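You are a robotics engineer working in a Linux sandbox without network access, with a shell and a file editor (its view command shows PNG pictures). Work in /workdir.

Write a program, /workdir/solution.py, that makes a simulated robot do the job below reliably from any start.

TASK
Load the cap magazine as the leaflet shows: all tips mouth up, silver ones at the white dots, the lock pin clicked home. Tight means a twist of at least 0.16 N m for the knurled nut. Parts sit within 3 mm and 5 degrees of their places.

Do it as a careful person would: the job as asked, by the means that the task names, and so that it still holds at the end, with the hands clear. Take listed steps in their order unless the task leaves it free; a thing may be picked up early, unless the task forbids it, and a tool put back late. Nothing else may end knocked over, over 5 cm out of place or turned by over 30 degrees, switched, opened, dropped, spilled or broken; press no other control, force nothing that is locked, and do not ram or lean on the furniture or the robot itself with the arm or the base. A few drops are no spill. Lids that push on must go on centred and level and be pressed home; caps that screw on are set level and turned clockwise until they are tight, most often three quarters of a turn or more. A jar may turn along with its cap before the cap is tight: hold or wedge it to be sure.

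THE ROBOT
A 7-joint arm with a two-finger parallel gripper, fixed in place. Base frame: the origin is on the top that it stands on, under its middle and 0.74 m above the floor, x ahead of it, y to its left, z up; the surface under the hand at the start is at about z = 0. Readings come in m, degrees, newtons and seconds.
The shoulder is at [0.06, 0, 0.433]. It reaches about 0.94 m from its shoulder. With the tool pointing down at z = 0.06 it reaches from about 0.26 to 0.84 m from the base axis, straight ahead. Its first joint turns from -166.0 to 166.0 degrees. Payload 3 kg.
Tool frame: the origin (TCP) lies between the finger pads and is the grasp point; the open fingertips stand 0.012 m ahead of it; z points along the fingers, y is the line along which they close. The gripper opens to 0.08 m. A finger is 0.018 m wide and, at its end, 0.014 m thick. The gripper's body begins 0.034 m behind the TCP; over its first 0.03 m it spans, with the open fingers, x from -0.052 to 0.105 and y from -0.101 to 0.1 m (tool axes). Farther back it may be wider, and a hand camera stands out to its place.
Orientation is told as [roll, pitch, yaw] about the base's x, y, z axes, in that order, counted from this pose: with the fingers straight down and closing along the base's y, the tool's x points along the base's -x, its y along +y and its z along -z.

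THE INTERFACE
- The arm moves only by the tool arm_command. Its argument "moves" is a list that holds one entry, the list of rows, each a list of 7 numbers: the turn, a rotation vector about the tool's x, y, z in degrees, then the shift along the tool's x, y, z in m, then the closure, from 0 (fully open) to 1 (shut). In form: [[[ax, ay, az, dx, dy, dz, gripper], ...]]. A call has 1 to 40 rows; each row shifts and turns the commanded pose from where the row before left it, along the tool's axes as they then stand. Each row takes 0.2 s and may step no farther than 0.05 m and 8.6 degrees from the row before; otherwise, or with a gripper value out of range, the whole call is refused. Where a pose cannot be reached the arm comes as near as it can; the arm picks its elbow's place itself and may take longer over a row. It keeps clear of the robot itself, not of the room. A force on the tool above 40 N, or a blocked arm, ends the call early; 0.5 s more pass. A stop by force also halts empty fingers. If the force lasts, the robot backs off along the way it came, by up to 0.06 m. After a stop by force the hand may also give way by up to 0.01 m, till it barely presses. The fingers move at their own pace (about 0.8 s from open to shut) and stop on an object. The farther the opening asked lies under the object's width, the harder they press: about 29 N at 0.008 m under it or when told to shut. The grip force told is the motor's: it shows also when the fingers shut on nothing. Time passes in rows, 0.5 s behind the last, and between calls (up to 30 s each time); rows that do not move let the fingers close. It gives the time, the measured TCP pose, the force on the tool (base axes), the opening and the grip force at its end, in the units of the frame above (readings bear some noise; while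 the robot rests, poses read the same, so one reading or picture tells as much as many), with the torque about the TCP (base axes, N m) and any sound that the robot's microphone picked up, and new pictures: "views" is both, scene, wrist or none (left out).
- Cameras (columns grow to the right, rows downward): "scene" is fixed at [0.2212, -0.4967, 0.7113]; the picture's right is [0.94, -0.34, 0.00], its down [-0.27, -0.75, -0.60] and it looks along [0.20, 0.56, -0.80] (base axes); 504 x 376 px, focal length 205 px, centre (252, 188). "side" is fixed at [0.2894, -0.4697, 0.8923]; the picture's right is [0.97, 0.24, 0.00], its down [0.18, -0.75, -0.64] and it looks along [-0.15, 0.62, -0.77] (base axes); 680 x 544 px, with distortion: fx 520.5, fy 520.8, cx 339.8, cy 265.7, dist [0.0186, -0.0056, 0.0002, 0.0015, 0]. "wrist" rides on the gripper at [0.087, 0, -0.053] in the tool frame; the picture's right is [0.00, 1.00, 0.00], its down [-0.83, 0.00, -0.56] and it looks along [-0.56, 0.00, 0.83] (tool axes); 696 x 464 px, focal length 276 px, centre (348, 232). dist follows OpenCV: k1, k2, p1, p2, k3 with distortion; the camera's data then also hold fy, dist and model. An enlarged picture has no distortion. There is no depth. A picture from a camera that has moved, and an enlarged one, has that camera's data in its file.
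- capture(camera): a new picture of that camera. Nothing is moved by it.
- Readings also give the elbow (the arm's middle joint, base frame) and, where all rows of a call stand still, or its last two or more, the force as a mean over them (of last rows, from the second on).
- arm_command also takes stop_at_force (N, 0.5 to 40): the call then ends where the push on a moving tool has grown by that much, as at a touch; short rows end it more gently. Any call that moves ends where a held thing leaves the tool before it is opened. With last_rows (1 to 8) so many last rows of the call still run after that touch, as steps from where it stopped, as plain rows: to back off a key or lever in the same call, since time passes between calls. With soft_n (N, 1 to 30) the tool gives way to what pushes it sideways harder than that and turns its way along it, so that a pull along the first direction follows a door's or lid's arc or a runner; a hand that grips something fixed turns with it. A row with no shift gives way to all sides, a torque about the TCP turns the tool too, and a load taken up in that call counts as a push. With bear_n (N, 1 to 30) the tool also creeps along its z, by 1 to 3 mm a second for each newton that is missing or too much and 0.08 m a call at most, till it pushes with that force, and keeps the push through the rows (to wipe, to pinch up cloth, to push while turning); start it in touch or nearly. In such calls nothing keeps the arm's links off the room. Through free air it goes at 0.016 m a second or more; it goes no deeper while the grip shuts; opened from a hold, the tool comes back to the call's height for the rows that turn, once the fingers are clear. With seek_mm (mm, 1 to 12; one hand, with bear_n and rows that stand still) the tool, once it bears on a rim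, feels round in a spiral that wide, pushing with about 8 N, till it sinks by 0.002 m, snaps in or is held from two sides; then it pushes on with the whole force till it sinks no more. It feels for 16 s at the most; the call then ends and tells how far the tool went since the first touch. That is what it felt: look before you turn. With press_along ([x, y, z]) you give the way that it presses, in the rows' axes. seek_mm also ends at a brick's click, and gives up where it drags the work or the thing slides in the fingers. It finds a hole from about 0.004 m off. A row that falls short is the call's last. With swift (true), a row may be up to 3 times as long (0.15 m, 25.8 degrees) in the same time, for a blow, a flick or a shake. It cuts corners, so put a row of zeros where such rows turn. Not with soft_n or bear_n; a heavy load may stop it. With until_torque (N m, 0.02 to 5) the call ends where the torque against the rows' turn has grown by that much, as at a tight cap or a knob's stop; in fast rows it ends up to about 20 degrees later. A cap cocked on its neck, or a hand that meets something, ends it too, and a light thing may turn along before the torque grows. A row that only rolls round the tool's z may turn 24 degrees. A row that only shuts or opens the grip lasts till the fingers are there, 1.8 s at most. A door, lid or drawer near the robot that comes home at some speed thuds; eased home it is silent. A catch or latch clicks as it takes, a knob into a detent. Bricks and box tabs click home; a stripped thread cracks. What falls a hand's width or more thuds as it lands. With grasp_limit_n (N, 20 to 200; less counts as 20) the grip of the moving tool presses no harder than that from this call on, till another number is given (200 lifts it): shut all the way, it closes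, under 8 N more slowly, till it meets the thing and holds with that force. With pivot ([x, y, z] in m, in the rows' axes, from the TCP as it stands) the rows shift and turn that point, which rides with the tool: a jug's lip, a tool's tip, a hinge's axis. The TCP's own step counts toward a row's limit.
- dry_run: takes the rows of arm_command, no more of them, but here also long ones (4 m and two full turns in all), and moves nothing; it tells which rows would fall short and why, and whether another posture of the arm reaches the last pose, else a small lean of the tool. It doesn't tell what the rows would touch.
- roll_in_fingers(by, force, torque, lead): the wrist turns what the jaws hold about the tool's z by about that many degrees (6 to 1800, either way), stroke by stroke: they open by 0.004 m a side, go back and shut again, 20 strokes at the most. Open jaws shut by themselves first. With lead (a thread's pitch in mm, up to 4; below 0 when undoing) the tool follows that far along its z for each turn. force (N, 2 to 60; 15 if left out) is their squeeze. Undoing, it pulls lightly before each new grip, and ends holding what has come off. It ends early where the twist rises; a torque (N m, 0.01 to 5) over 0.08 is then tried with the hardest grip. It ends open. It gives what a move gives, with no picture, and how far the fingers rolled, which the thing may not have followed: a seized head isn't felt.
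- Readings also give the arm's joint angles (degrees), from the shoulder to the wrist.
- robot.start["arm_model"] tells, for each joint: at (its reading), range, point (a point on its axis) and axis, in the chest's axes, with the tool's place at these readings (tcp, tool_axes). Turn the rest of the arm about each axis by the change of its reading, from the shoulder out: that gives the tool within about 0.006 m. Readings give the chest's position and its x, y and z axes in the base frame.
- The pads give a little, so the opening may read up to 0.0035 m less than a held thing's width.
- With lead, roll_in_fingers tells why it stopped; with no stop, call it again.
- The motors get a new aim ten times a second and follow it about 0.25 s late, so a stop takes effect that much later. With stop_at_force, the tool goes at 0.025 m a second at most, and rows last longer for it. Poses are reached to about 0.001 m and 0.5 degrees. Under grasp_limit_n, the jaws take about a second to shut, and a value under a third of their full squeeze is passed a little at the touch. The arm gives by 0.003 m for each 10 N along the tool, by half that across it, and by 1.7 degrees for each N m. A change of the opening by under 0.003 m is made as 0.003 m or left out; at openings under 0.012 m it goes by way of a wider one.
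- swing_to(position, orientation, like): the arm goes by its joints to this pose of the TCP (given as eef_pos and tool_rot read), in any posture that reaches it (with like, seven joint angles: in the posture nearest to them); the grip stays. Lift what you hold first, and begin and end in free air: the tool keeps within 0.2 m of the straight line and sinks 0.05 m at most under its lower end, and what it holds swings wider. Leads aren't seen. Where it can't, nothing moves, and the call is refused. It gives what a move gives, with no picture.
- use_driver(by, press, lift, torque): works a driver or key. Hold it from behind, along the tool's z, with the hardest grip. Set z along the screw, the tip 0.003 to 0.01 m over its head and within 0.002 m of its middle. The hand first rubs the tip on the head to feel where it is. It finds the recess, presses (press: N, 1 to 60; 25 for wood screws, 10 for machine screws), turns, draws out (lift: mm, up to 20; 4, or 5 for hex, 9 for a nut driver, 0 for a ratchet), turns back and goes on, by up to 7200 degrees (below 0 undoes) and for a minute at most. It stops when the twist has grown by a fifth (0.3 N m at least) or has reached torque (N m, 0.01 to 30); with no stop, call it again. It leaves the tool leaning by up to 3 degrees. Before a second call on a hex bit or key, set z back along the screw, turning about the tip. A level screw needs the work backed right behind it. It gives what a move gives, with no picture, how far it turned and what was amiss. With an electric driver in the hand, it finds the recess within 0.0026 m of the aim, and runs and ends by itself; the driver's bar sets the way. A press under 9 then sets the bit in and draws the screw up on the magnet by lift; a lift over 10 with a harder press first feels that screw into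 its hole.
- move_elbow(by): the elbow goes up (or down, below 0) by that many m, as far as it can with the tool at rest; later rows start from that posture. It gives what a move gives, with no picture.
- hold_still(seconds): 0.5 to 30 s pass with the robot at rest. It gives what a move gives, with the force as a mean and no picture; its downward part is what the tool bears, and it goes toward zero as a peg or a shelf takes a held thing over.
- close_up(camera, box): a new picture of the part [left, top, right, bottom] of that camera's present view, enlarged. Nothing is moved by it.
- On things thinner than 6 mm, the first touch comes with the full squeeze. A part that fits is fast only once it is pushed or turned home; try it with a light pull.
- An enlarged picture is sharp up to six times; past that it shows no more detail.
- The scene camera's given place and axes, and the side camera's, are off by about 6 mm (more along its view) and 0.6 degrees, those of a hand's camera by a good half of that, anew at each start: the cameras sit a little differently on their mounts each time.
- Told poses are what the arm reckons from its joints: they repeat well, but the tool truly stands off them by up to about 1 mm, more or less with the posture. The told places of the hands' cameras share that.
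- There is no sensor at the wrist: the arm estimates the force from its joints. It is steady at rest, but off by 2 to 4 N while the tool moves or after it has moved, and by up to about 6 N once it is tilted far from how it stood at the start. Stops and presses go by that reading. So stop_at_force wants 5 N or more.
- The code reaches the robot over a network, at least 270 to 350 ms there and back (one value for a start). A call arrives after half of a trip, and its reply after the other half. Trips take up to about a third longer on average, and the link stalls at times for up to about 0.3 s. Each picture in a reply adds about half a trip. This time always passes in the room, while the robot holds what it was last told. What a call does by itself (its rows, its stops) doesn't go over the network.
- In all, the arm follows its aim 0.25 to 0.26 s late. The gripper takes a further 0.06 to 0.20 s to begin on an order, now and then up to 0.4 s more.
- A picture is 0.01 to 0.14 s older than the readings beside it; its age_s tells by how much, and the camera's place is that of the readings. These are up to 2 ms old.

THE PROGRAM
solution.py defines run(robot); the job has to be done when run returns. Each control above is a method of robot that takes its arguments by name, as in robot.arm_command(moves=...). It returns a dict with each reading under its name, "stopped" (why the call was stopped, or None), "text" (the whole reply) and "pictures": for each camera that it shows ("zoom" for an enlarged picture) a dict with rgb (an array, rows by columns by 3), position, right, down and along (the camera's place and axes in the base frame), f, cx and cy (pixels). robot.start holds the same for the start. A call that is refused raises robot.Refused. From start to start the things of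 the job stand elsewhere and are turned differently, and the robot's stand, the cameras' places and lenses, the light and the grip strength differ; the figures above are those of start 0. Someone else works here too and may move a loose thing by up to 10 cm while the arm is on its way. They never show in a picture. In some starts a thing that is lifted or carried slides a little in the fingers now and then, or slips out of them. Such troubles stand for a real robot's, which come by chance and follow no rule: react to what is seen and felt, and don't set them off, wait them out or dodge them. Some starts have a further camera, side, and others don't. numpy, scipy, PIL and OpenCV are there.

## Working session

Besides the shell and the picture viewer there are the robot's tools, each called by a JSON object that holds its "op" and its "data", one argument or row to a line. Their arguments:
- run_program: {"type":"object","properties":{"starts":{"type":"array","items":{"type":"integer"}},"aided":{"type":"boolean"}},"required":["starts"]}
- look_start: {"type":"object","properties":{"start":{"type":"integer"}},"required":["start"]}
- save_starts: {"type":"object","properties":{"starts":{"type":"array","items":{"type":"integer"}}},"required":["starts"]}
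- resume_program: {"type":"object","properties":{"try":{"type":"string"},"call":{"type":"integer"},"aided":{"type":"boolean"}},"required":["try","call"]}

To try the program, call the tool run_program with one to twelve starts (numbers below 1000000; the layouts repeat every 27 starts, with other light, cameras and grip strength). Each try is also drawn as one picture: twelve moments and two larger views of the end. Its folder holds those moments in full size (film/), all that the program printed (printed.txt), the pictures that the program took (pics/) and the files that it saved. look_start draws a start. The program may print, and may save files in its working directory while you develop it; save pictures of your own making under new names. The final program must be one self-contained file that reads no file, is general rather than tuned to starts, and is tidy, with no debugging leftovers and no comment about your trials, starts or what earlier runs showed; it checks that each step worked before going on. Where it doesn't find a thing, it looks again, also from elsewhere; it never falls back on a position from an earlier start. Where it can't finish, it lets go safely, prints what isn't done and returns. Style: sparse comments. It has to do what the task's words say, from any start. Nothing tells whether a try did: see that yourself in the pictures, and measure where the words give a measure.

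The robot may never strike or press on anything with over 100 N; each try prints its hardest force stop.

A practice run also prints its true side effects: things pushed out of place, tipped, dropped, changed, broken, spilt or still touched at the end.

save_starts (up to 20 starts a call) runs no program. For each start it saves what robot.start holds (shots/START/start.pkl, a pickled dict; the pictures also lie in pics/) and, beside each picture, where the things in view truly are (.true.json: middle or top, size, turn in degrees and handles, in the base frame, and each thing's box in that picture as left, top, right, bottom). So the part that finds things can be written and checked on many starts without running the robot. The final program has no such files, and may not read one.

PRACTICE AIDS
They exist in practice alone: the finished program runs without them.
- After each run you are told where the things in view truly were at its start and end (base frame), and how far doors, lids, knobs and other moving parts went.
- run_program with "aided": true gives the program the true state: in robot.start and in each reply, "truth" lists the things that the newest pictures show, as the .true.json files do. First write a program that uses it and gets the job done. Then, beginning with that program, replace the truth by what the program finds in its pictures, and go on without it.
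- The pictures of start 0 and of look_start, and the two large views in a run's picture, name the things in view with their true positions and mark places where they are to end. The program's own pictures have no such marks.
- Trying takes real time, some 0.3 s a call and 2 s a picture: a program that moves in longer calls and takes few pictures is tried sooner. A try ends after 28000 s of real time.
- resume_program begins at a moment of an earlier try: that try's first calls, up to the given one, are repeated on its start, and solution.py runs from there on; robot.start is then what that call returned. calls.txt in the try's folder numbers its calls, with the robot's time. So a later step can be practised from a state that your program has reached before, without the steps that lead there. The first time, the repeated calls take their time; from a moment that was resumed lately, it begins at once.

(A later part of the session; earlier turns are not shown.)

```bash
cd /workdir; python3 dev/sum.py 061 | grep -v "posture is" | grep -v "hold\[" | grep -v "set_down\[.*real\|pin needs another" | cut -c1-150 | head -120; cat runs/061_*/printed.txt | head
```

```text
== 061_start132 layout 24 END real 637
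   398 copper tip | TROUBLE in grasp[405]: the copper tip is no longer where it was
   623 pin | TROUBLE in set_down[724]: the pin has slid in the fingers
== 061_start133 layout 25 END real 596
   131 silver tip | TROUBLE in grasp[138]: the silver tip is no longer where it was
== 061_start134 layout 26 END real 540
== 061_start135 layout 0 END real 679
   666 pin | [698] t1191.5 [286.1, 115.7, 90.4] seek  [-0.003, 0.0003, 0.0001]
   666 pin | TROUBLE in install[701]: the pin does not go into the post
   736 pin | [776] t1322.1 [285.6, 118.6, 90.6] seek  [-0.003, -0.0003, 0.0]
   736 pin | TROUBLE in install[779]: the pin does not go into the post
== 061_start136 layout 1 END real 570
   677 pin | [707] t1207.7 [425.4, 97.1, 74.2] seek  [-0.0003, -0.0001, -0.0083] | s
== 061_start137 layout 2 END real 798
   132 silver tip | [148] t218.2 [321.0, -46.1, 36.5] F [2.0, -1.2, -1.2] gap 0.0 stopped in row 2: the held thing left the tool; the commanded pose i
   132 silver tip | TROUBLE in take[150]: the silver tip slipped out of the fingers
   476 copper tip | [489] t714.9 [322.5, 724.8, 82.6] F [1.2, 0.9, 0.5] gap 0.0 stopped in row 5: the held thing left the tool; the commanded pose is 
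   476 copper tip | TROUBLE in take[490]: the copper tip slipped out of the fingers
   572 copper tip | TROUBLE in set_down[606]: the copper tip has to be found again
== 061_start138 layout 3 END real 864
   209 silver tip | [222] t317.8 [254.0, 13.5, 77.2] F [-0.1, -0.2, 0.1] gap 0.0 stopped in row 4: the held thing left the tool; the commanded pose is
   209 silver tip | TROUBLE in take[223]: the silver tip slipped out of the fingers
   268 silver tip | TROUBLE in grasp[275]: the silver tip is no longer where it was
   515 copper tip | TROUBLE in grasp[527]: the copper tip was not gripped well
   615 copper tip | TROUBLE in install[647]: no copper tip can be taken
   694 copper tip | [727] t993.0 [480.1, -241.2, 38.7] F [0.1, -0.4, 1.7] gap 0.0 stopped in row 2: the held thing left the tool; the commanded pose i
   694 copper tip | TROUBLE in set_down[731]: the copper tip has to be found again
== 061_start139 layout 4 END real 618
== 061_start140 layout 5 END real 596
   245 copper tip | TROUBLE in install[261]: a tip leans in its pocket
== 061_start141 layout 6 END real 737
   209 silver tip | dry run refuses would fall short: row 5 (row 5: the arm would meet the robot's body; short by 0.003 m and 0.0 degrees; another pos
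   209 silver tip | TROUBLE in grasp[214]: the arm does not reach that pose
   214 silver tip | dry run refuses would fall short: row 5 (row 5: the arm would meet the robot's body; short by 0.004 m and 0.0 degrees; another pos
   214 silver tip | TROUBLE in grasp[217]: the arm does not reach that pose
   217 silver tip | dry run refuses would fall short: row 5 (row 5: the arm would meet the robot's body; short by 0.007 m and 0.0 degrees; another pos
   217 silver tip | TROUBLE in grasp[219]: the arm does not reach that pose
   219 silver tip | dry run refuses would fall short: row 5 (row 5: the arm would meet the robot's body; short by 0.004 m and 0.0 degrees; another pos
   219 silver tip | TROUBLE in grasp[221]: the arm does not reach that pose
   221 silver tip | dry run refuses would fall short: row 5 (row 5: the arm would meet the robot's body; short by 0.008 m and 0.0 degrees; another pos
   221 silver tip | TROUBLE in grasp[223]: the arm does not reach that pose
   540 nut | [555] t795.4 [279.3, 298.7, 141.9] F [0.1, 0.8, 2.3] gap 0.0 stopped: the held thing left the tool; the commanded pose is now the measure
   540 nut | TROUBLE in install[555]: the arm was stopped on its way
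   540 nut | missing ['nut'] loose 5 offset [ 3.57 -1.39 -4.61 -0.32 -0.14 -0.06] at [86.5, -0.0, -53.4]
   776 pin | [796] t1349.2 [498.2, 47.5, 94.9] F [-0.6, 0.8, 1.6] gap 0.0 stopped: the held thing left the tool; the commanded pose is now the measure
   776 pin | TROUBLE in install[796]: the arm was stopped on its way
== 061_start142 layout 7 END real 548
   229 copper tip | TROUBLE in install[243]: a tip leans in its pocket
== 061_start143 layout 8 END real 620
   133 silver tip | [162] t229.9 [314.6, 227.5, 62.1] F [1.1, -0.8, -1.5] gap 0.0 stopped in row 7: the held thing left the tool; the commanded pose i
   133 silver tip | TROUBLE in sink[166]: a part slipped out of the fingers
   693 pin | [728] t1253.5 [281.6, 118.6, 75.8] seek  [-0.0014, -0.0003, -0.0105] | s
```

```bash
cd /workdir && awk '/^install.*pin/{f=1} f{print}' runs/061_start135/log.txt | grep -v "^identify\|^scan\|  -> \(nothing\|long\|square\|pin block\)\|^nut_height\|^roll\|fingers rolled\|  -> 0.0\|  -> False\|  -> True" | cut -c1-210 | grep -v "fit\[.*\(tip\|wheel\|nut\) pitch" | grep -v "fit.*block.*q0.[0-4]" | head -150
```

```text
install[546] t791.9 real397 pin[275.3, 119.7, 55.0]
tighten[546] t791.9 real397
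  come[547] to [275.3, 199.7, 88.5] yaw-160 tilt0 cost18 way [0.0, 0.0, 20.0] q [   4.   13.   22.  166.  -64.    5. -110.]
drift[550] t797.1 real398 cover[275.3, 199.7, 51.0]
  fit[551] cover pitch0 q0.57 [275.5, 199.6, 51.0] yaw-90.3 tint [ 0.16  0.44 -0.01] | pocket wheel d0.6 yaw-88.0 tilt0 z0.026
  -> [0.5, 0.0, 0.4] q0.58
  posture is [ 10.2  18.7  14.1 161.  -83.    4.3 -93.3]
holds_twist[604] t1033.1 real479
take[626] t1063.7 real494 pin[374.7, 43.7, 8.0] 
grasp[626] t1063.7 real494 pin[374.7, 43.7, 8.0] 
  come[627] to [359.2, 54.4, 15.9] yaw-230 tilt28 cost208 way [0.0, 0.0, 35.0] q [  12.   24.    1.  155. -115.   28.   -2.]
  fit[632] pin pitch90 q0.76 [374.2, 44.1, 8.0] yaw155.0 tint [-0.58  1.95 -0.63] | lock pin d9.7 yaw65.0 tilt90 z-0.004
  hold[646] pin moved [-2.5, 0.3, 4.5] turned [ -0.  -14.2  -0. ] now [2.8, 0.3, 15.7] q0.27/0.62 gap 14.4
set_down[646] t1094.0 real503 pin[275.3, 119.7, 55.0]
  hold[648] pin moved [-0.4, -0.0, 0.4] turned [-0.   3.6  0. ] now [2.4, 0.2, 16.2] q0.49/0.49 gap 14.4
  come[648] to [539.6, -43.3, 19.2] yaw-120 tilt38 cost27 way [0.0, 0.0, 35.0] q [-70.  55.  49. 140.   9.   1.  76.]
  hold[655] pin moved [-2.1, 0.2, 1.0] turned [ 0.  -5.1  0. ] now [0.3, 0.5, 17.2] q0.51/0.58 gap 14.4
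let_go[663] t1125.0 real521 
  TROUBLE in install[666]: the pin needs another grip
install[666] t1129.4 real522 pin[275.3, 119.7, 55.0]
take[666] t1129.4 real522 pin[550.3, -25.3, 8.0] 
grasp[666] t1129.4 real522 pin[550.3, -25.3, 8.0] 
  come[667] to [542.8, -38.4, 15.2] yaw-120 tilt46 cost31 way [0.0, 0.0, 35.0] q [-77.  64.  51. 138.   4.   2.  73.]
  fit[671] pin pitch90 q0.82 [552.2, -20.8, 8.0] yaw-119.7 tint [-0.55  1.72 -0.58] | lock pin d10.1 yaw150.0 tilt90 z-0.003
  hold[680] pin moved [0.1, -0.3, 0.5] turned [ 0.  -0.8 -0. ] now [-1.2, -0.3, 10.1] q0.81/0.79 gap 14.7
  come[680] to [281.8, 115.5, 70.6] yaw-210 tilt-43 cost29 way [0.0, 0.0, 35.0] q [ -43.   21.   49.  160.   14.   42. -155.]
drift[686] t1159.6 real534 cover[275.3, 199.7, 51.0]
  fit[687] cover pitch0 q0.40 [276.3, 198.4, 51.0] yaw-86.6 tint [ 0.29  0.48 -0.  ] | pocket wheel d2.1 yaw-88.0 tilt0 z0.026
  -> [0.2, -0.1, 0.2] q0.49
  hold[690] pin moved [0.0, 0.1, 0.0] turned [-0.   0.2 -0. ] now [-1.2, -0.2, 10.1] q0.83/0.83 gap 14.7
  [694] t1169.7 [289.1, 115.5, 90.4] F [-1.3, -3.4, 1.2] gap 14.7 stopped in row 5: FORCE; 
  [695] t1171.4 [289.1, 115.4, 90.4] F [-1.7, -3.5, -0.3] gap 14.7 stopped in row 4: FORCE; 
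sink[695] t1171.4 real542 [282.1, 115.5, 78.8]   0.003
  [696] t1172.7 [289.0, 115.3, 90.4] F [-1.7, -3.4, 0.3] gap 14.7 stopped in row 2: FORCE; 
  [698] t1191.5 [286.1, 115.7, 90.4] F [1.7, -5.6, 7.5] gap 14.7 the tool went since the first touch: [-0.003, 0.0003, 0.0001]
  [699] t1192.7 [285.7, 116.4, 90.6] F [0.4, -2.9, 1.9] gap 14.7 stopped in row 2: FORCE; 
  TROUBLE in install[701]: the pin does not go into the post
take_stock[701] t1195.9 real565
set_down[702] t1197.3 real565
  hold[704] pin moved [0.2, -0.1, -0.2] turned [ 0.  -1.2  0. ] now [-0.9, -0.3, 9.9] q0.80/0.80 gap 14.7
  come[704] to [535.7, -31.0, 15.3] yaw-160 tilt48 cost56 way [0.0, 0.0, 35.0] q [ -8.  33.   0. 138. 147.  39.   7.]
  hold[710] pin moved [-0.1, -0.0, 0.0] turned [-0.  1.  0.] now [-1.1, -0.4, 9.9] q0.79/0.79 gap 14.7
let_go[713] t1215.5 real574 
inspect[717] t1221.3 real576
seated[720] t1227.9 real577 pin[275.3, 119.7, 55.0]
  fit[721] pin pitch0 q0.34 [275.5, 124.1, 55.0] yaw-90.0 tint [ 0.3   0.91 -0.16] | copper tip d32.8 yaw21.0 tilt0 z0.026
  -> NOT SEEN q0.41
survey[721] real578
  fit[725] long block pitch0 q0.93 [265.2, 531.2, 0.0] yaw86.0 tint [-0.42  0.41 -0.03] | copper tip block d0.8 yaw-94.0 tilt0 z0.0
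  fit[730] square block pitch0 q0.77 [259.8, -120.8, 0.0] yaw-0.0 tint [-0.34  0.38 -0.04] | pin block d156.8 yaw-75.0 tilt0 z0.0
  fit[731] pin block pitch0 q0.96 [361.2, -1.6, 0.0] yaw15.0 tint [-0.39  0.37 -0.03] | pin block d0.6 yaw-75.0 tilt0 z0.0
  fit[732] pin pitch90 q0.80 [551.1, -26.2, 8.0] yaw-160.2 tint [-0.45  1.7  -0.58] | lock pin d10.3 yaw110.0 tilt90 z-0.004
  -> pin
  missing [] loose 4 offset [ 1.85 -2.43 -1.02 -0.17  0.23  0.17] at [86.6, -0.2, -53.5]
search[736] t1245.1 real588 pin
install[736] t1245.1 real588 pin[275.3, 119.7, 55.0]
take[736] t1245.1 real589 pin[551.1, -26.2, 8.0] 
grasp[736] t1245.1 real589 pin[551.1, -26.2, 8.0] 
  come[737] to [536.9, -31.3, 15.2] yaw-160 tilt46 cost51 way [0.0, 0.0, 35.0] q [ -9.  34.   1. 136. 147.  37.   7.]
  fit[742] pin pitch90 q0.79 [550.8, -25.8, 8.0] yaw-159.4 tint [-0.41  1.8  -0.57] | lock pin d10.4 yaw110.0 tilt90 z-0.004
  hold[755] pin moved [-0.0, -0.1, 0.3] turned [ 0.   0.2 -0. ] now [-0.6, -0.1, 9.8] q0.82/0.82 gap 14.7
  come[755] to [282.4, 118.3, 70.6] yaw-190 tilt-44 cost27 way [0.0, 0.0, 35.0] q [  13.   16.    4.  154.   22.   53. -173.]
drift[759] t1283.7 real601 cover[275.3, 199.7, 51.0]
  fit[760] cover pitch0 q0.25 [278.3, 196.4, 51.0] yaw-92.4 tint [ 0.19  0.5  -0.01] | pocket wheel d4.9 yaw-88.0 tilt0 z0.026
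  -> [0.0, 0.0, 0.0] q0.28
  hold[763] pin moved [0.1, 0.1, -0.0] turned [-0.  -0.3 -0. ] now [-0.6, -0.0, 9.8] q0.75/0.75 gap 14.7
  [772] t1300.5 [288.3, 119.0, 90.6] F [0.7, -2.9, -1.8] gap 14.7 stopped in row 6: FORCE; 
  [773] t1302.0 [288.4, 119.0, 90.6] F [0.9, -2.7, -1.9] gap 14.7 stopped in row 4: FORCE; 
sink[773] t1302.0 real609 [282.2, 118.6, 78.8]   0.003
  [774] t1303.4 [288.4, 118.9, 90.6] F [0.7, -2.4, -2.5] gap 14.7 stopped in row 2: FORCE; 
  [776] t1322.1 [285.6, 118.6, 90.6] F [-0.4, -5.6, 6.3] gap 14.7 the tool went since the first touch: [-0.003, -0.0003, 0.0]
  [777] t1323.3 [285.9, 118.9, 90.6] F [0.5, -3.4, 0.0] gap 14.7 stopped in row 2: FORCE; 
  TROUBLE in install[779]: the pin does not go into the post
take_stock[779] t1326.6 real627
set_down[780] t1327.9 real627
  hold[782] pin moved [0.2, -0.0, -0.1] turned [-0.  -0.9  0. ] now [-0.4, -0.0, 9.7] q0.75/0.75 gap 14.7
  come[782] to [522.5, -34.8, 14.9] yaw-260 tilt47 cost53 way [0.0, 0.0, 35.0] q [ 70.  61. -51. 138.  -1.  14. -68.]
  hold[788] pin moved [-0.1, 0.3, -0.0] turned [ 0.  1. -0.] now [-0.5, 0.3, 9.7] q0.77/0.77 gap 14.7
let_go[791] t1344.9 real635 
inspect[795] t1351.1 real637
seated[798] t1356.8 real638 pin[275.3, 119.7, 55.0]
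  fit[799] pin pitch0 q0.37 [274.3, 124.1, 55.0] yaw-90.0 tint [ 0.3   0.9  -0.15] | copper tip d32.4 yaw21.0 tilt0 z0.026
  -> NOT SEEN q0.45
survey[799] real639
  fit[803] long block pitch0 q0.92 [265.1, 531.3, 0.0] yaw86.0 tint [-0.4   0.41 -0.03] | copper tip block d0.7 yaw-94.0 tilt0 z0.0
  fit[803] square block pitch0 q0.69 [285.2, 529.9, 0.0] yaw-4.0 tint [-0.41  0.41 -0.03] | copper tip block d20.3 yaw-94.0 tilt0 z0.0
  fit[808] square block pitch0 q0.77 [259.9, -120.3, 0.0] yaw-0.1 tint [-0.34  0.38 -0.04] | pin block d156.4 yaw-75.0 tilt0 z0.0
  fit[809] pin block pitch0 q0.96 [361.3, -1.2, 0.0] yaw15.1 tint [-0.39  0.36 -0.03] | pin block d0.3 yaw-75.0 tilt0 z0.0
  fit[810] pin pitch90 q0.81 [525.6, -50.8, 8.0] yaw99.8 tint [-0.41  1.72 -0.6 ] | lock pin d9.3 yaw10.0 tilt90 z-0.004
  -> pin
  missing [] loose 4 offset [ 1.85 -2.43 -1.02 -0.17  0.23  0.17] at [86.6, -0.2, -53.5]
search[814] t1375.5 real650 pin
install[814] t1375.5 real650 pin[275.3, 119.7, 55.0]
take[814] t1375.5 real651 pin[525.6, -50.8, 8.0] 
grasp[814] t1375.5 real651 pin[525.6, -50.8, 8.0] 
  come[815] to [523.0, -35.9, 15.2] yaw-260 tilt46 cost49 way [0.0, 0.0, 35.0] q [ 19.  37. -12. 131. -75.  40. -20.]
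  fit[819] pin pitch90 q0.79 [525.4, -50.8, 8.0] yaw99.3 tint [-0.73  1.82 -0.62] | lock pin d9.3 yaw10.0 tilt90 z-0.004
  hold[833] pin moved [0.0, -0.2, -0.4] turned [-0.  -0.2  0. ] now [-1.1, -0.2, 8.5] q0.63/0.63 gap 14.7
  come[833] to [281.8, 118.4, 69.4] yaw-190 tilt-44 cost24 way [0.0, 0.0, 35.0] q [ -17.   19.   31.  155.   11.   50. -164.]
drift[838] t1412.8 real664 cover[275.3, 199.7, 51.0]
  fit[839] cover pitch0 q0.57 [274.3, 200.3, 51.0] yaw-89.8 tint [ 0.19  0.48 -0.01] | pocket wheel d0.7 yaw-88.0 tilt0 z0.026
  -> [-0.6, 0.5, 0.3] q0.58
  hold[842] pin moved [-0.1, 0.1, 0.1] turned [0.  0.6 0. ] now [-1.2, -0.1, 8.6] q0.75/0.75 gap 14.7
sink[849] t1425.9 real670 [281.9, 118.6, 77.6]   0.003
  [850] t1427.7 [282.1, 118.9, 85.3] F [0.5, -0.4, 0.0] gap 14.7 stopped in row 5: FORCE; 
  [853] t1433.5 [282.0, 118.9, 69.5] F [-2.1, -2.8, -1.4] gap 14.7 heard: snap | stopped in row 8: FORCE; 
let_go[854] t1434.5 real674 
seated[856] t1437.6 real677 pin[274.7, 120.1, 55.3]
  fit[857] pin pitch0 q0.87 [275.2, 119.6, 55.3] yaw-90.0 tint [-0.45  1.48 -0.47] | lock pin d0.5 yaw36.0 tilt0 z0.035
  -> [275.2, 119.6, 55.3] yaw-90.0 q0.87
withdraw[858] t1439.9 real678
END real 679
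```

```bash
cd /workdir && ls && wc -l src/*.py && cat x.sh && cat src/i_job.py
```

```text
dev
pics
runs
shots
solution.py
src
src_ctx8
src_ctx9
start0
tmp
x.sh
   144 src/a_geometry.py
   166 src/b_robot.py
   134 src/c_arm.py
   104 src/d_picture.py
   159 src/e_shapes.py
   130 src/f_kinds.py
   330 src/g_sight.py
   303 src/h_plan.py
   532 src/i_job.py
  2002 total
#!/bin/bash
# dev build: sources + logging hooks (+ an experiment that overrides run)
cd /workdir; cat src/*.py dev/hook.py ${1:+dev/$1.py} > solution.py
# ---------------------------------------------------------------- the job

STATIONS = [(-0.33, -0.06), (0, -0.06), (0.3, -0.06), (0.3, -0.25), (0, -0.27), (-0.33, -0.25), (-0.3, 0.15), (0.3, 0.15),
            (0, 0.1), (-0.55, -0.05), (0.55, -0.05)]
UNDER_THE_STAND = [(0.13, -0.09), (0.13, 0), (0.13, 0.09), (0.13, 0.18), (0.05, -0.13), (0.05, 0.2)]


class Job:
    def __init__(self, robot):
        self.arm, self.room = Arm(robot), Room()
        self.sight, self.planner = Sight(self.arm, self.room), Planner(self.arm, self.room)
        self.rng = np.random.default_rng(0)
        self.mishaps = Trouble, ValueError, robot.Refused
        self.held, self.worked_at, self.nut_tight = None, self.arm.p, False
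        self.reseatings, self.nudged = 0, []

    def travel(self, posture, *more):
        points = [HAND, finger_points(self.arm.gap)] + [s.corners for s in (self.held.solids if self.held else ())]
        for q in route(self.arm.q, posture, np.vstack(points), self.room.solids() + list(more), self.rng):
            if not self.arm.swing(q):
                raise (OutOfReach if 'out of reach' in (self.arm.stopped or 'out of reach') else Trouble)('the arm was stopped on its way')

    def stand_at(self, p, R, costs, *more):
        for spot in approaches(self.room.solids() + list(more), self.arm.q, p, R, costs, self.arm.gap, margin=0.02):
            self.travel(spot.posture, *more)
            return self.arm.rest()
        raise OutOfReach('no place to look from')

    def look_round(self):
        """Finds the drum, the wall and the leaflet."""
        arm, room, sight = self.arm, self.room, self.sight
        room.furniture, room.fixed, room.loose = [*STAND, TABLE], [], []
        arm.closure = 1.0
        arm.move(at_height(arm.p, max(arm.p[2], 0.42)), step=0.04)
        unseen = slab(2, 2, 0, 0.3)
        for direction, radius in ((20, 0.3), (-30, 0.3), (65, 0.3), (0, 0.36), (-75, 0.3), (110, 0.3)):
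            R = attitude(direction, 15)
            eye = at_height(SHOULDER, 0.6) + radius * heading(direction)
            self.travel(best_posture(eye - R @ CAMERA_AT, R, room.solids() + [unseen], arm.q)[0], unseen)
            arm.rest()
            picture = sight.picture()
            room.drum = sight.find_drum(picture)
            if room.drum:
                break
        else:
            raise Trouble('the drum was not found')
        room.fixed.append(room.drum)
        wall = sight.find_wall(picture)
        self.stand_at(*viewpoints(room.drum.p + 0.08 * room.drum.R[:, 1], 0.58, room.drum.yaw + 90), unseen, wall)
        picture, first = sight.picture(), picture
        room.furniture.append(sight.find_wall(picture))
        room.table = cv2.convexHull(picture.ground(picture.table.astype(float), 0.0)[:, :2].astype(np.float32))
        score, leaflet = max(sight.find_leaflet(first), sight.find_leaflet(picture), key=lambda f: f[0])
        if score > 0.25:
            room.fixed.append(leaflet)

    def calibrate(self):
        """Finds how the camera sits on the hand, and the drum's exact place, from views all round it."""
        arm, drum = self.arm, self.room.drum
        views = [(self.sight.picture(drum.middle, 0.11), arm.p, arm.R)]
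        offsets = np.arange(-40, 41, 10)
        outward = bearing(drum.p - SHOULDER)
        for yaw, height, tilt in ((0, 0.2, 15), (0, 0.125, 0), (80, 0.125, 0), (-140, 0.125, 0), (-70, 0.125, 0), (-70, 0.2, 15)):
            try:
                self.stand_at(np.tile(at_height(drum.p, height), (len(offsets), 1)), attitude(outward + yaw + offsets, tilt), abs(offsets) / 2)
            except Trouble:
                continue
            views.append((self.sight.picture(drum.middle, 0.11), arm.p, arm.R))
        if self.sight.calibrate(views) < 4:
            raise Trouble('the drum could not be measured')

    def survey(self):
        """Finds the loose things anew."""
        room, drum = self.room, self.room.drum
        for k, place in enumerate(STATIONS):
            target = drum.p + drum.R[:, :2] @ place
            if apart(target, SHOULDER) < 0.9:
                self.stand_at(*viewpoints(target, 0.47, drum.yaw + 90))
                self.sight.scan()
            if k >= 2 and not room.missing():
                break

    def inspect(self):
        """Finds what sits in the magazine."""
        room, sight = self.room, self.sight
        self.stand_at(*viewpoints(room.drum.middle, 0.22, room.drum.yaw + 90))
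        wheel = room.seated(WHEEL)
        if wheel and not room.seated(COVER):
            sight.drift(wheel)
            room.fixed = [t for t in room.fixed if t.kind.shape is not TIP]
        for goal in self.to_do():
            if goal.kind.shape is not TIP and goal.kind is not self.to_do()[0].kind:
                break
            seen = sight.seated(goal)
            if seen:
                (room.fixed if seen.kind is goal.kind else room.loose).append(seen)

    def study(self, kind, place, reach):
        """Looks at a place from three sides for a thing that may lie any way, and enters it; True if there is one."""
        p, R, costs = viewpoints(place, 0.24 + reach, bearing(self.arm.R[:, 1]) - 90)
        eyes = p + R @ CAMERA_AT
        costs = 0.3 * costs + 5000 * np.maximum(0.02 - view_room(eyes, place, self.room.solids()), 0)
        pictures = []
        with contextlib.suppress(OutOfReach):
            while len(pictures) < 3:
                self.stand_at(p, R, costs)
                pictures.append(self.sight.picture(place, kind.extent + reach + 0.01))
                costs = costs + 4 * np.maximum(36 - angle_between(eyes - place, pictures[-1].eye - place), 0)
        thing = self.sight.locate(pictures, kind, place, reach) if len(pictures) > 1 else None
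        if thing:
            self.sight.add(thing)
        return thing is not None

    def search(self, kind):
        """Looks where a glance from above may miss a thing: on, beside and under the other things."""
        room, drum, leaflet = self.room, self.room.drum, self.room.seated(LEAFLET)
        places = [(t.middle, 0.025 if t.kind is CLUTTER else 0.07) for t in room.all(CLUTTER, WHEEL, COVER, *BLOCKS)]
        places += [(drum.middle, 0.07)] + [(at_height(p, 0.012), 0.055) for p in (self.worked_at, *UNDER_THE_STAND)]
        places += [(drum.p + drum.R @ (x, y, 0.02), 0.055) for x in (-0.07, 0.07) for y in (-0.055, 0.055)]
        if leaflet:
            places += [(leaflet.p + leaflet.R @ (x, -0.02, 0.012), 0.06) for x in np.linspace(-0.2, 0.2, 5)]
        for place, reach in sorted(places, key=lambda spot: apart(spot[0], self.worked_at) + 2 * spot[1]):
            if kind in room.missing():
                self.study(kind, place, reach)
        if kind in room.missing():
            room.unconfirmed.clear()

    def take_stock(self):
        """Finds everything anew; what has moved may have fallen, and gets a closer look."""
        room = self.room
        if self.holding():
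            self.set_down()
        self.arm.set_gap(0)
        before = list(room.loose)
        self.inspect()
        room.loose = [t for t in room.loose if t not in before]
        self.survey()
        for block in before:
            if block.kind in BLOCKS and not room.all(block.kind):
                self.sight.add(block)
                self.stand_at(*viewpoints(block.middle, 0.35, room.drum.yaw + 90))
                self.sight.scan()
        moved = [t for t in room.all(*WANTED) if (room.misses_at(t.middle, 0.012) if t.in_a_hole else
                                                  not any(b.kind is t.kind and length(b.middle - t.middle) < 0.006 for b in before))]
        room.loose = [t for t in room.loose if t not in moved]
        doubted = [t for t in moved if not self.study(t.kind, t.middle, 0.025)]
        for goal in self.to_do()[:1]:
            self.search(goal.kind)
        for thing in doubted:
            if thing.kind in room.missing():
                self.sight.add(thing)

    # ------------------------------------------------------------ handling

    def come_above(self, approach, look=None, thing=None):
        """Gives what look(thing) finds before the last stretch."""
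        arm = self.arm
        way, self.worked_at = [(p, approach.R) for p in (approach.hover, approach.above, approach.p)], approach.p
        try:
            self.travel(approach.posture)
            if not arm.reaches(way):
                raise OutOfReach('the arm does not reach that pose')
        except OutOfReach:
            self.planner.refused.append((approach.p, approach.R))
            raise
        found = None
        if look:
            arm.rest()
            found = look(thing)
        if not arm.follow(way[:2], stop_at_force=10) and not arm.feel(approach.above, 10):
            arm.move(approach.hover)
            raise Trouble('the hand met something')
        return found

    def leave(self, approach):
        self.arm.follow([(at_height(self.arm.aim, approach.above[2]), self.arm.axes), (approach.hover, self.arm.axes)])

    def pinch(self, thing, grip, p, R):
        """Lowers the fingers round a thing and shuts them on it."""
        arm, width = self.arm, grip_width(gripped(thing, grip.p, grip.R))
        drop = grip.above - grip.p - 0.006 * UP
        arm.settle(p + drop, R)
        if arm.feel(arm.aim - drop) or arm.p[2] < p[2] + 0.003:
            arm.set_gap(0)
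            arm.rest()
            if width - 0.004 < arm.gap < width + 0.002:
                return
            arm.set_gap(grip.gap)
        self.planner.refused.append((grip.p, grip.R))
        raise Trouble(f'the {thing.kind.name} was not gripped well')

    def grasp(self, thing, grip):
        arm = self.arm
        arm.set_gap(grip.gap)
        hidden = view_room(np.array([grip.above, grip.hover]) + grip.R @ CAMERA_AT, thing.middle, STAND) < 0.008
        from_afar = self.come_above(grip, self.sight.confirm if hidden[0] else None, thing)
        try:
            seen = self.sight.confirm(thing) or from_afar or (thing if hidden.all() else None)
            if not seen:
                self.planner.refused.append((grip.p, grip.R))
                self.room.unconfirmed.append(thing.middle)
                self.room.loose.remove(thing)
                raise Trouble(f'the {thing.kind.name} is no longer where it was')
            twist = seen.R @ thing.R.T
            p, R = seen.p + twist @ (grip.p - thing.p), twist @ grip.R
            thing.p, thing.R = seen.p, seen.R
            if length(p - grip.p) > 0.008 or rotation_between(R, grip.R) > 8:
                raise Again(f'the {thing.kind.name} has shifted')
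            self.room.loose.remove(thing)
            self.pinch(thing, grip, p, R)
        except Trouble:
            self.leave(grip)
            raise

    def take(self, thing, grip):
        arm = self.arm
        self.grasp(thing, grip)
        self.held, start = gripped(thing, arm.p, arm.R), arm.p
        if not arm.move(arm.aim + 0.008 * UP, step=0.004, stop_at_force=15) and arm.p[2] < start[2] + 0.004 and self.holding():
            self.room.unconfirmed.append(thing.middle)
            self.let_go(grip)
            self.leave(grip)
            raise Trouble(f'what was taken for the {thing.kind.name} does not come loose')
        self.leave(grip)
        self.check_hold()

    def holding(self):
        self.arm.rest()
        if self.held and self.arm.gap < 0.4 * grip_width(self.held):
            self.held = None
        return self.held is not None

    def check_hold(self):
        kind = self.held.kind
        if not self.holding():
            raise Trouble(f'the {kind.name} slipped out of the fingers')
        seen = self.sight.hold(self.held) or self.held
        seen.slid = self.held.slid or length(seen.middle - self.held.middle) > 0.002
        self.held = seen

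    def let_go(self, approach):
        self.arm.set_gap(self.arm.gap + 0.009)
        self.held = None
        self.arm.move(at_height(self.arm.aim, approach.above[2]))

    def line_up(self, goal, approach, height):
        """Brings what is held over its goal, the way it sits in the fingers now; gives the tool's place at the goal."""
        p, R, _ = self.planner.tool_for(self.held, goal, np.zeros(1) if goal.kind.period else np.arange(0, 360, 0.5))
        k = rotation_between(R, approach.R).argmin()
        if rotation_between(R[k], approach.R) > 8 or length(p[k] - approach.p) > 0.01:
            raise Again(f'the {goal.kind.name} has slid in the fingers')
        self.arm.settle(p[k] + height * UP, R[k])
        return self.arm.aim - height * UP

    def set_down(self, goal=None):
        """Puts what is held on a free part of the table; if it can't be turned to rest there, it is left to topple."""
        self.check_hold()
        kind, least = self.held.kind, least_pitch(self.held)
        pitches = least, least + 8, angle_between(self.held.R[:, 2], -UP)
        aslant = [[(axes, -(kind.corners @ axes[2]).min())] for axes in turn(1, pitches)]
        for rests in (kind.rests, *aslant):
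            thing, put = self.planner.parking(self.held, rests, goal if rests is kind.rests else None)
            if put:
                break
        else:
            raise Trouble(f'no place to put the {kind.name} down')
        self.come_above(put)
        try:
            self.check_hold()
            self.arm.feel(self.line_up(thing, put, 0.02))
            self.let_go(put)
        finally:
            self.leave(put)
        if rests is not kind.rests:
            raise Trouble(f'the {kind.name} has to be found again')
        self.room.loose.append(thing)

    def make_room(self, kind):
        """Clears the way to a part: another part is put elsewhere, a block is slid aside, once and only a little."""
        room, planner = self.room, self.planner
        for other, part in itertools.product(room.all(*WANTED) + room.all(*BLOCKS), room.all(kind)):
            if other.kind in self.nudged or not 0 < apart(part.p, other.p) < 0.16 or not planner.grip_without(part, [other]):
                continue
            if other.kind in WANTED:
                for grip in itertools.islice(planner.grips(other), 1):
                    self.take(other, grip)
                    return self.set_down()
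            else:
                for grip, shift in planner.nudges(other, part)[:1]:
                    self.grasp(other, grip)
                    self.nudged.append(other.kind)
                    room.loose.append(other.moved(shift, UPRIGHT))
                    self.arm.move(self.arm.aim + shift + 0.001 * UP, stop_at_force=15)
                    self.let_go(grip)
                    return self.leave(grip)

    def fish(self, kind):
        """Rolls a tip out from under the robot's stand, if one lies there, with the flat of the cover."""
        arm, planner = self.arm, self.planner
        tips = [t for t in self.room.all(kind) if STAND[0].distance(at_height(t.middle, 0.08)[None])[0] < 0.025]
        plans = ((tip, shift, cover, grip) for cover in self.room.all(COVER) for tip in tips for shift in planner.rolls(tip)
                 for grip in itertools.islice((g for g in planner.grips(cover) if g.R[2, 0] > 0.7), 8)
                 if planner.stroke(gripped(cover, grip.p, grip.R), tip, shift)[0])
        for tip, shift, cover, grip in plans:
            self.take(cover, grip)
            for _ in range(8):
                way, gain = planner.stroke(self.held, tip, shift)
                if not way or length(shift) < 0.004:
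                    break
                self.come_above(way)
                arm.move(way.p, step=0.004, stop_at_force=10)
                arm.move(arm.aim + 2 * gain, step=0.004, stop_at_force=10)
                gain = at_height(arm.p - way.p, 0) / 2
                self.leave(way)
                tip.p, shift = tip.p + gain, shift - gain
                self.check_hold()
            self.set_down()
            raise Unavailable(f'the {kind.name} has to be found again')

    def fetch(self, goal):
        """Takes a thing of the goal's kind and gives the approach to the goal."""
        planner = self.planner
        if not self.held:
            graspable = [(grip, t) for t in self.room.all(goal.kind) for grip in itertools.islice(planner.grips(t), 1)]
            if goal.kind.shape is TIP and all(grip.cost > 350 for grip, _ in graspable):
                self.fish(goal.kind)
            if not graspable:
                self.make_room(goal.kind)
                raise Unavailable(f'no {goal.kind.name} can be taken')
            grip, thing = min(graspable, key=lambda g: g[0].cost + 100 * (g[1].R[2, 2] < 0.5) - 500 * self.room.on_drum(g[1]))
            self.take(thing, planner.transfer(thing, goal)[1] or planner.righting(thing) or grip)
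        put = next(planner.puts(self.held, goal, self.arm.q), None) if serves(self.held) else None
        if not put:
            self.set_down(goal)
            raise Again(f'the {goal.kind.name} needs another grip')
        return put

    def sink(self, p, force, width, slack):
        """Lowers what is held to p, feeling round for the way in if it catches; True if it got within slack of p."""
        arm = self.arm
        arm.feel(p)
        ledge = np.inf
        while p[2] + slack < arm.p[2] < ledge - 0.002 and self.holding():
            ledge = arm.p[2]
            arm.seek(force, width)
            arm.feel(at_height(arm.aim, p[2]))
        if not self.holding():
            raise Trouble('a part slipped out of the fingers')
        return arm.p[2] < p[2] + slack and apart(arm.p, p) < 0.006

    # ------------------------------------------------------------ the steps

    def seat(self, goal, put):
        """The wheel or the cover onto the shaft, a tip into its pocket, or the nut onto the end of the stud."""
        p = self.line_up(goal, put, put.above[2] - put.p[2] - 0.004)
        if not (self.sink(p + 0.006 * UP, 8, 3, 0.004) if goal.kind is NUT else self.sink(p, 10, 4, 0.003)):
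            raise Again(f'the {goal.kind.name} does not go in')
        self.let_go(put)

    def straighten(self, wheel):
        """Turns the wheel to the middle of its play."""
        arm = self.arm
        for grip in itertools.islice(self.planner.grips(wheel), 1):
            arm.set_gap(grip.gap)
            drift = self.come_above(grip, self.sight.drift, wheel)
            try:
                self.pinch(wheel, grip, grip.p + drift, grip.R)
                back, axle = self.room.drum.R @ wheel.R.T, wheel.p + drift
                arm.move(axle + back @ (arm.aim - axle), back @ arm.axes)
                self.let_go(grip)
                self.sight.drift(wheel)
            finally:
                self.leave(grip)

    def check_wheel(self, upcoming):
        """Makes sure that the pockets are filled so far, that no tip leans and that the wheel stands straight."""
        room = self.room
        self.inspect()
        if self.to_do()[0].kind is not upcoming:
            raise Trouble('a pocket is not filled as it should be')
        wheel, tips = room.seated(WHEEL), [t for t in room.fixed if t.kind.shape is TIP]
        offsets = np.array([min((t.p - goal.p for goal in self.goals()), key=length) for t in tips])
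        tip, offset = max(zip(tips, offsets - np.median([*offsets, 0 * UP], 0)), key=lambda pair: length(pair[1]))
        if length(offset) > 0.0009 and self.reseatings < 6:
            self.reseatings += 1
            lean = swivel(UP, 0.011 * UP + offset)
            room.fixed.remove(tip)
            room.loose.append(Thing(tip.kind, tip.p + MOUTH_AT * (UP - lean[:, 2]), lean))
            raise Again('a tip leans in its pocket')
        for _ in range(3):
            if abs(wrap(room.drum.yaw - wheel.yaw)) > 2.5:
                self.straighten(wheel)

    def tighten(self):
        """Rolls the nut down the stud until it is seen to sink no more, on its seat, and holds against a twist."""
        arm, room, nut = self.arm, self.room, self.room.seated(NUT)
        R = attitude(np.arange(0, 360, 10))
        p = np.tile(nut.p + 0.0195 * UP, (len(R), 1))
        grip = next(approaches(room.solids(nut), arm.q, p, R, self.planner.dislike(p, R) + np.zeros(len(R)), 0.044, 0.03), None)
        if not grip:
            raise Trouble('the nut is out of reach')
        arm.set_gap(grip.gap)
        drift = self.come_above(grip, self.sight.drift, room.seated(COVER))
        try:
            jammed, before = False, np.inf
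            for _ in range(14):
                height = self.sight.nut_height(nut.p + drift)
                if height is None:
                    room.fixed.remove(nut)
                    raise Trouble('the nut is not on the stud')
                level, p = swivel(arm.axes[:, 2], -UP) @ arm.axes, grip.p + drift + max(height, 0) * UP
                arm.move(at_height(p, arm.aim[2]), level)
                if not arm.feel(p):
                    raise Trouble('the fingers met something beside the nut')
                arm.settle(p, level)
                if height < 0.0015 and before - height < 0.0007 and arm.holds_twist():
                    self.nut_tight = True
                    return
                jammed, before = arm.roll(-240 if jammed and height > 0.003 else 600), height
                arm.set_gap(grip.gap)
                arm.rest()
            raise Trouble('the nut does not get tight')
        finally:
            arm.set_gap(grip.gap)
            self.leave(grip)

    def push_pin(self, goal, put):
        arm, cover = self.arm, self.room.seated(COVER)
        p, arm.clicked = self.line_up(goal, put, 0.026), False
        astray = POST_AT * (cover.R - self.room.drum.R)[:, 0]
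        if length(astray) > 0.001:
            arm.move(arm.aim + astray)
            if arm.feel(p + astray + 0.0165 * UP):
                arm.move(p + 0.0165 * UP, step=0.002)
        if not self.sink(p + 0.008 * UP, 12, 3, 0.003):
            raise Trouble('the pin does not go into the post')
        for force in (20, 28):
            arm.move(at_height(arm.aim, p[2] - 0.006), step=0.002, stop_at_force=force)
            if arm.clicked:
                break
        else:
            if arm.move(at_height(arm.aim, p[2] + 0.01), step=0.002, stop_at_force=14):
                raise Trouble('the pin has not clicked home')
        arm.move(at_height(arm.aim, arm.p[2] + 0.001))
        self.let_go(put)

    def prepare(self, kind):
        """What has to be so before a part of this kind is fetched."""
        for stray in [t for t in self.room.all(*WANTED) if t.kind is not kind and self.room.on_drum(t)]:
            for grip in itertools.islice(self.planner.grips(stray), 1):
                self.take(stray, grip)
                self.set_down()
        if kind in (COPPER, COVER) and not self.room.seated(kind):
            self.check_wheel(kind)
        if kind is PIN and not self.nut_tight:
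            self.tighten()

    def install(self, goal):
        room, kind = self.room, goal.kind
        if self.held and self.held.kind is not kind:
            self.set_down()
        if not self.held:
            self.prepare(kind)
        put = self.fetch(goal)
        drift = self.come_above(put, self.sight.drift, room.seated(COVER) or room.seated(WHEEL) or room.drum)
        goal = self.to_do()[0]
        try:
            self.check_hold()
            if not serves(self.held):
                raise Again(f'the {kind.name} has slid in the fingers')
            (self.push_pin if kind is PIN else self.seat)(goal.moved(drift, UPRIGHT), put)
            seen = self.sight.seated(goal.moved(drift, UPRIGHT))
        finally:
            self.leave(put)
        if not seen or seen.kind is not kind:
            raise Trouble(f'the {kind.name} is not seen in its place')
        room.fixed.append(Thing(kind, goal.p, seen.R))

    def goals(self):
        drum = self.room.drum
        wheel, cover, nut, pin = (Thing(kind, np.array(p), UPRIGHT).moved(drum.p, drum.R) for kind, p in (
            (WHEEL, (0, 0, WHEEL_SEAT)), (COVER, (0, 0, COVER_SEAT)), (NUT, (0, 0, NUT_SEAT)), (PIN, (POST_AT, 0, PIN_SEAT))))
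        pockets = [(SILVER, a) for a in DOTTED] + [(COPPER, a) for a in POCKETS if a not in DOTTED]
        turned = (self.room.seated(WHEEL) or wheel).R
        tips = [Thing(kind, wheel.p + POCKET_RING * turned @ heading(a), UPRIGHT) for kind, a in pockets]
        return [wheel, *tips, cover, nut, pin]

    def to_do(self):
        return [g for g in self.goals() if not any(t.kind is g.kind and length(t.p - g.p) < 0.012 for t in self.room.fixed)]

    def work(self):
        setbacks, begun, lost = [], False, False
        while not begun or self.to_do():
            try:
                if not begun:
                    self.look_round()
                    self.calibrate()
                    self.survey()
                    begun = True
                elif lost:
                    self.take_stock()
                    lost = False
                else:
                    self.install(self.to_do()[0])
            except self.mishaps as trouble:
                setbacks += [len(self.to_do()) if begun else None] * (4 if isinstance(trouble, Unavailable) else 1)
                at_this_step = setbacks.count(setbacks[-1])
                if at_this_step > 24:
                    raise Trouble(trouble)
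                lost = begun and (lost or at_this_step % 6 == 0 or not isinstance(trouble, Again))

    def withdraw(self):
        """Leaves the hand empty and clear of the things."""
        arm = self.arm
        if self.holding():
            try:
                self.set_down()
            except self.mishaps:
                if self.held:
                    arm.feel(at_height(arm.aim, 0.01))
                    arm.set_gap(arm.gap + 0.009)
        arm.move(arm.aim + 0.08 * UP, stop_at_force=15)


def run(robot):
    job = Job(robot)
    try:
        job.work()
    except Trouble as trouble:
        left = [goal.kind.name for goal in job.to_do()] if job.room.drum else ['everything']
        print(f'Stopped: {trouble}. Still to be fitted: {", ".join(left)}.', '' if job.nut_tight else 'The nut is not tightened.')
    job.withdraw()
```

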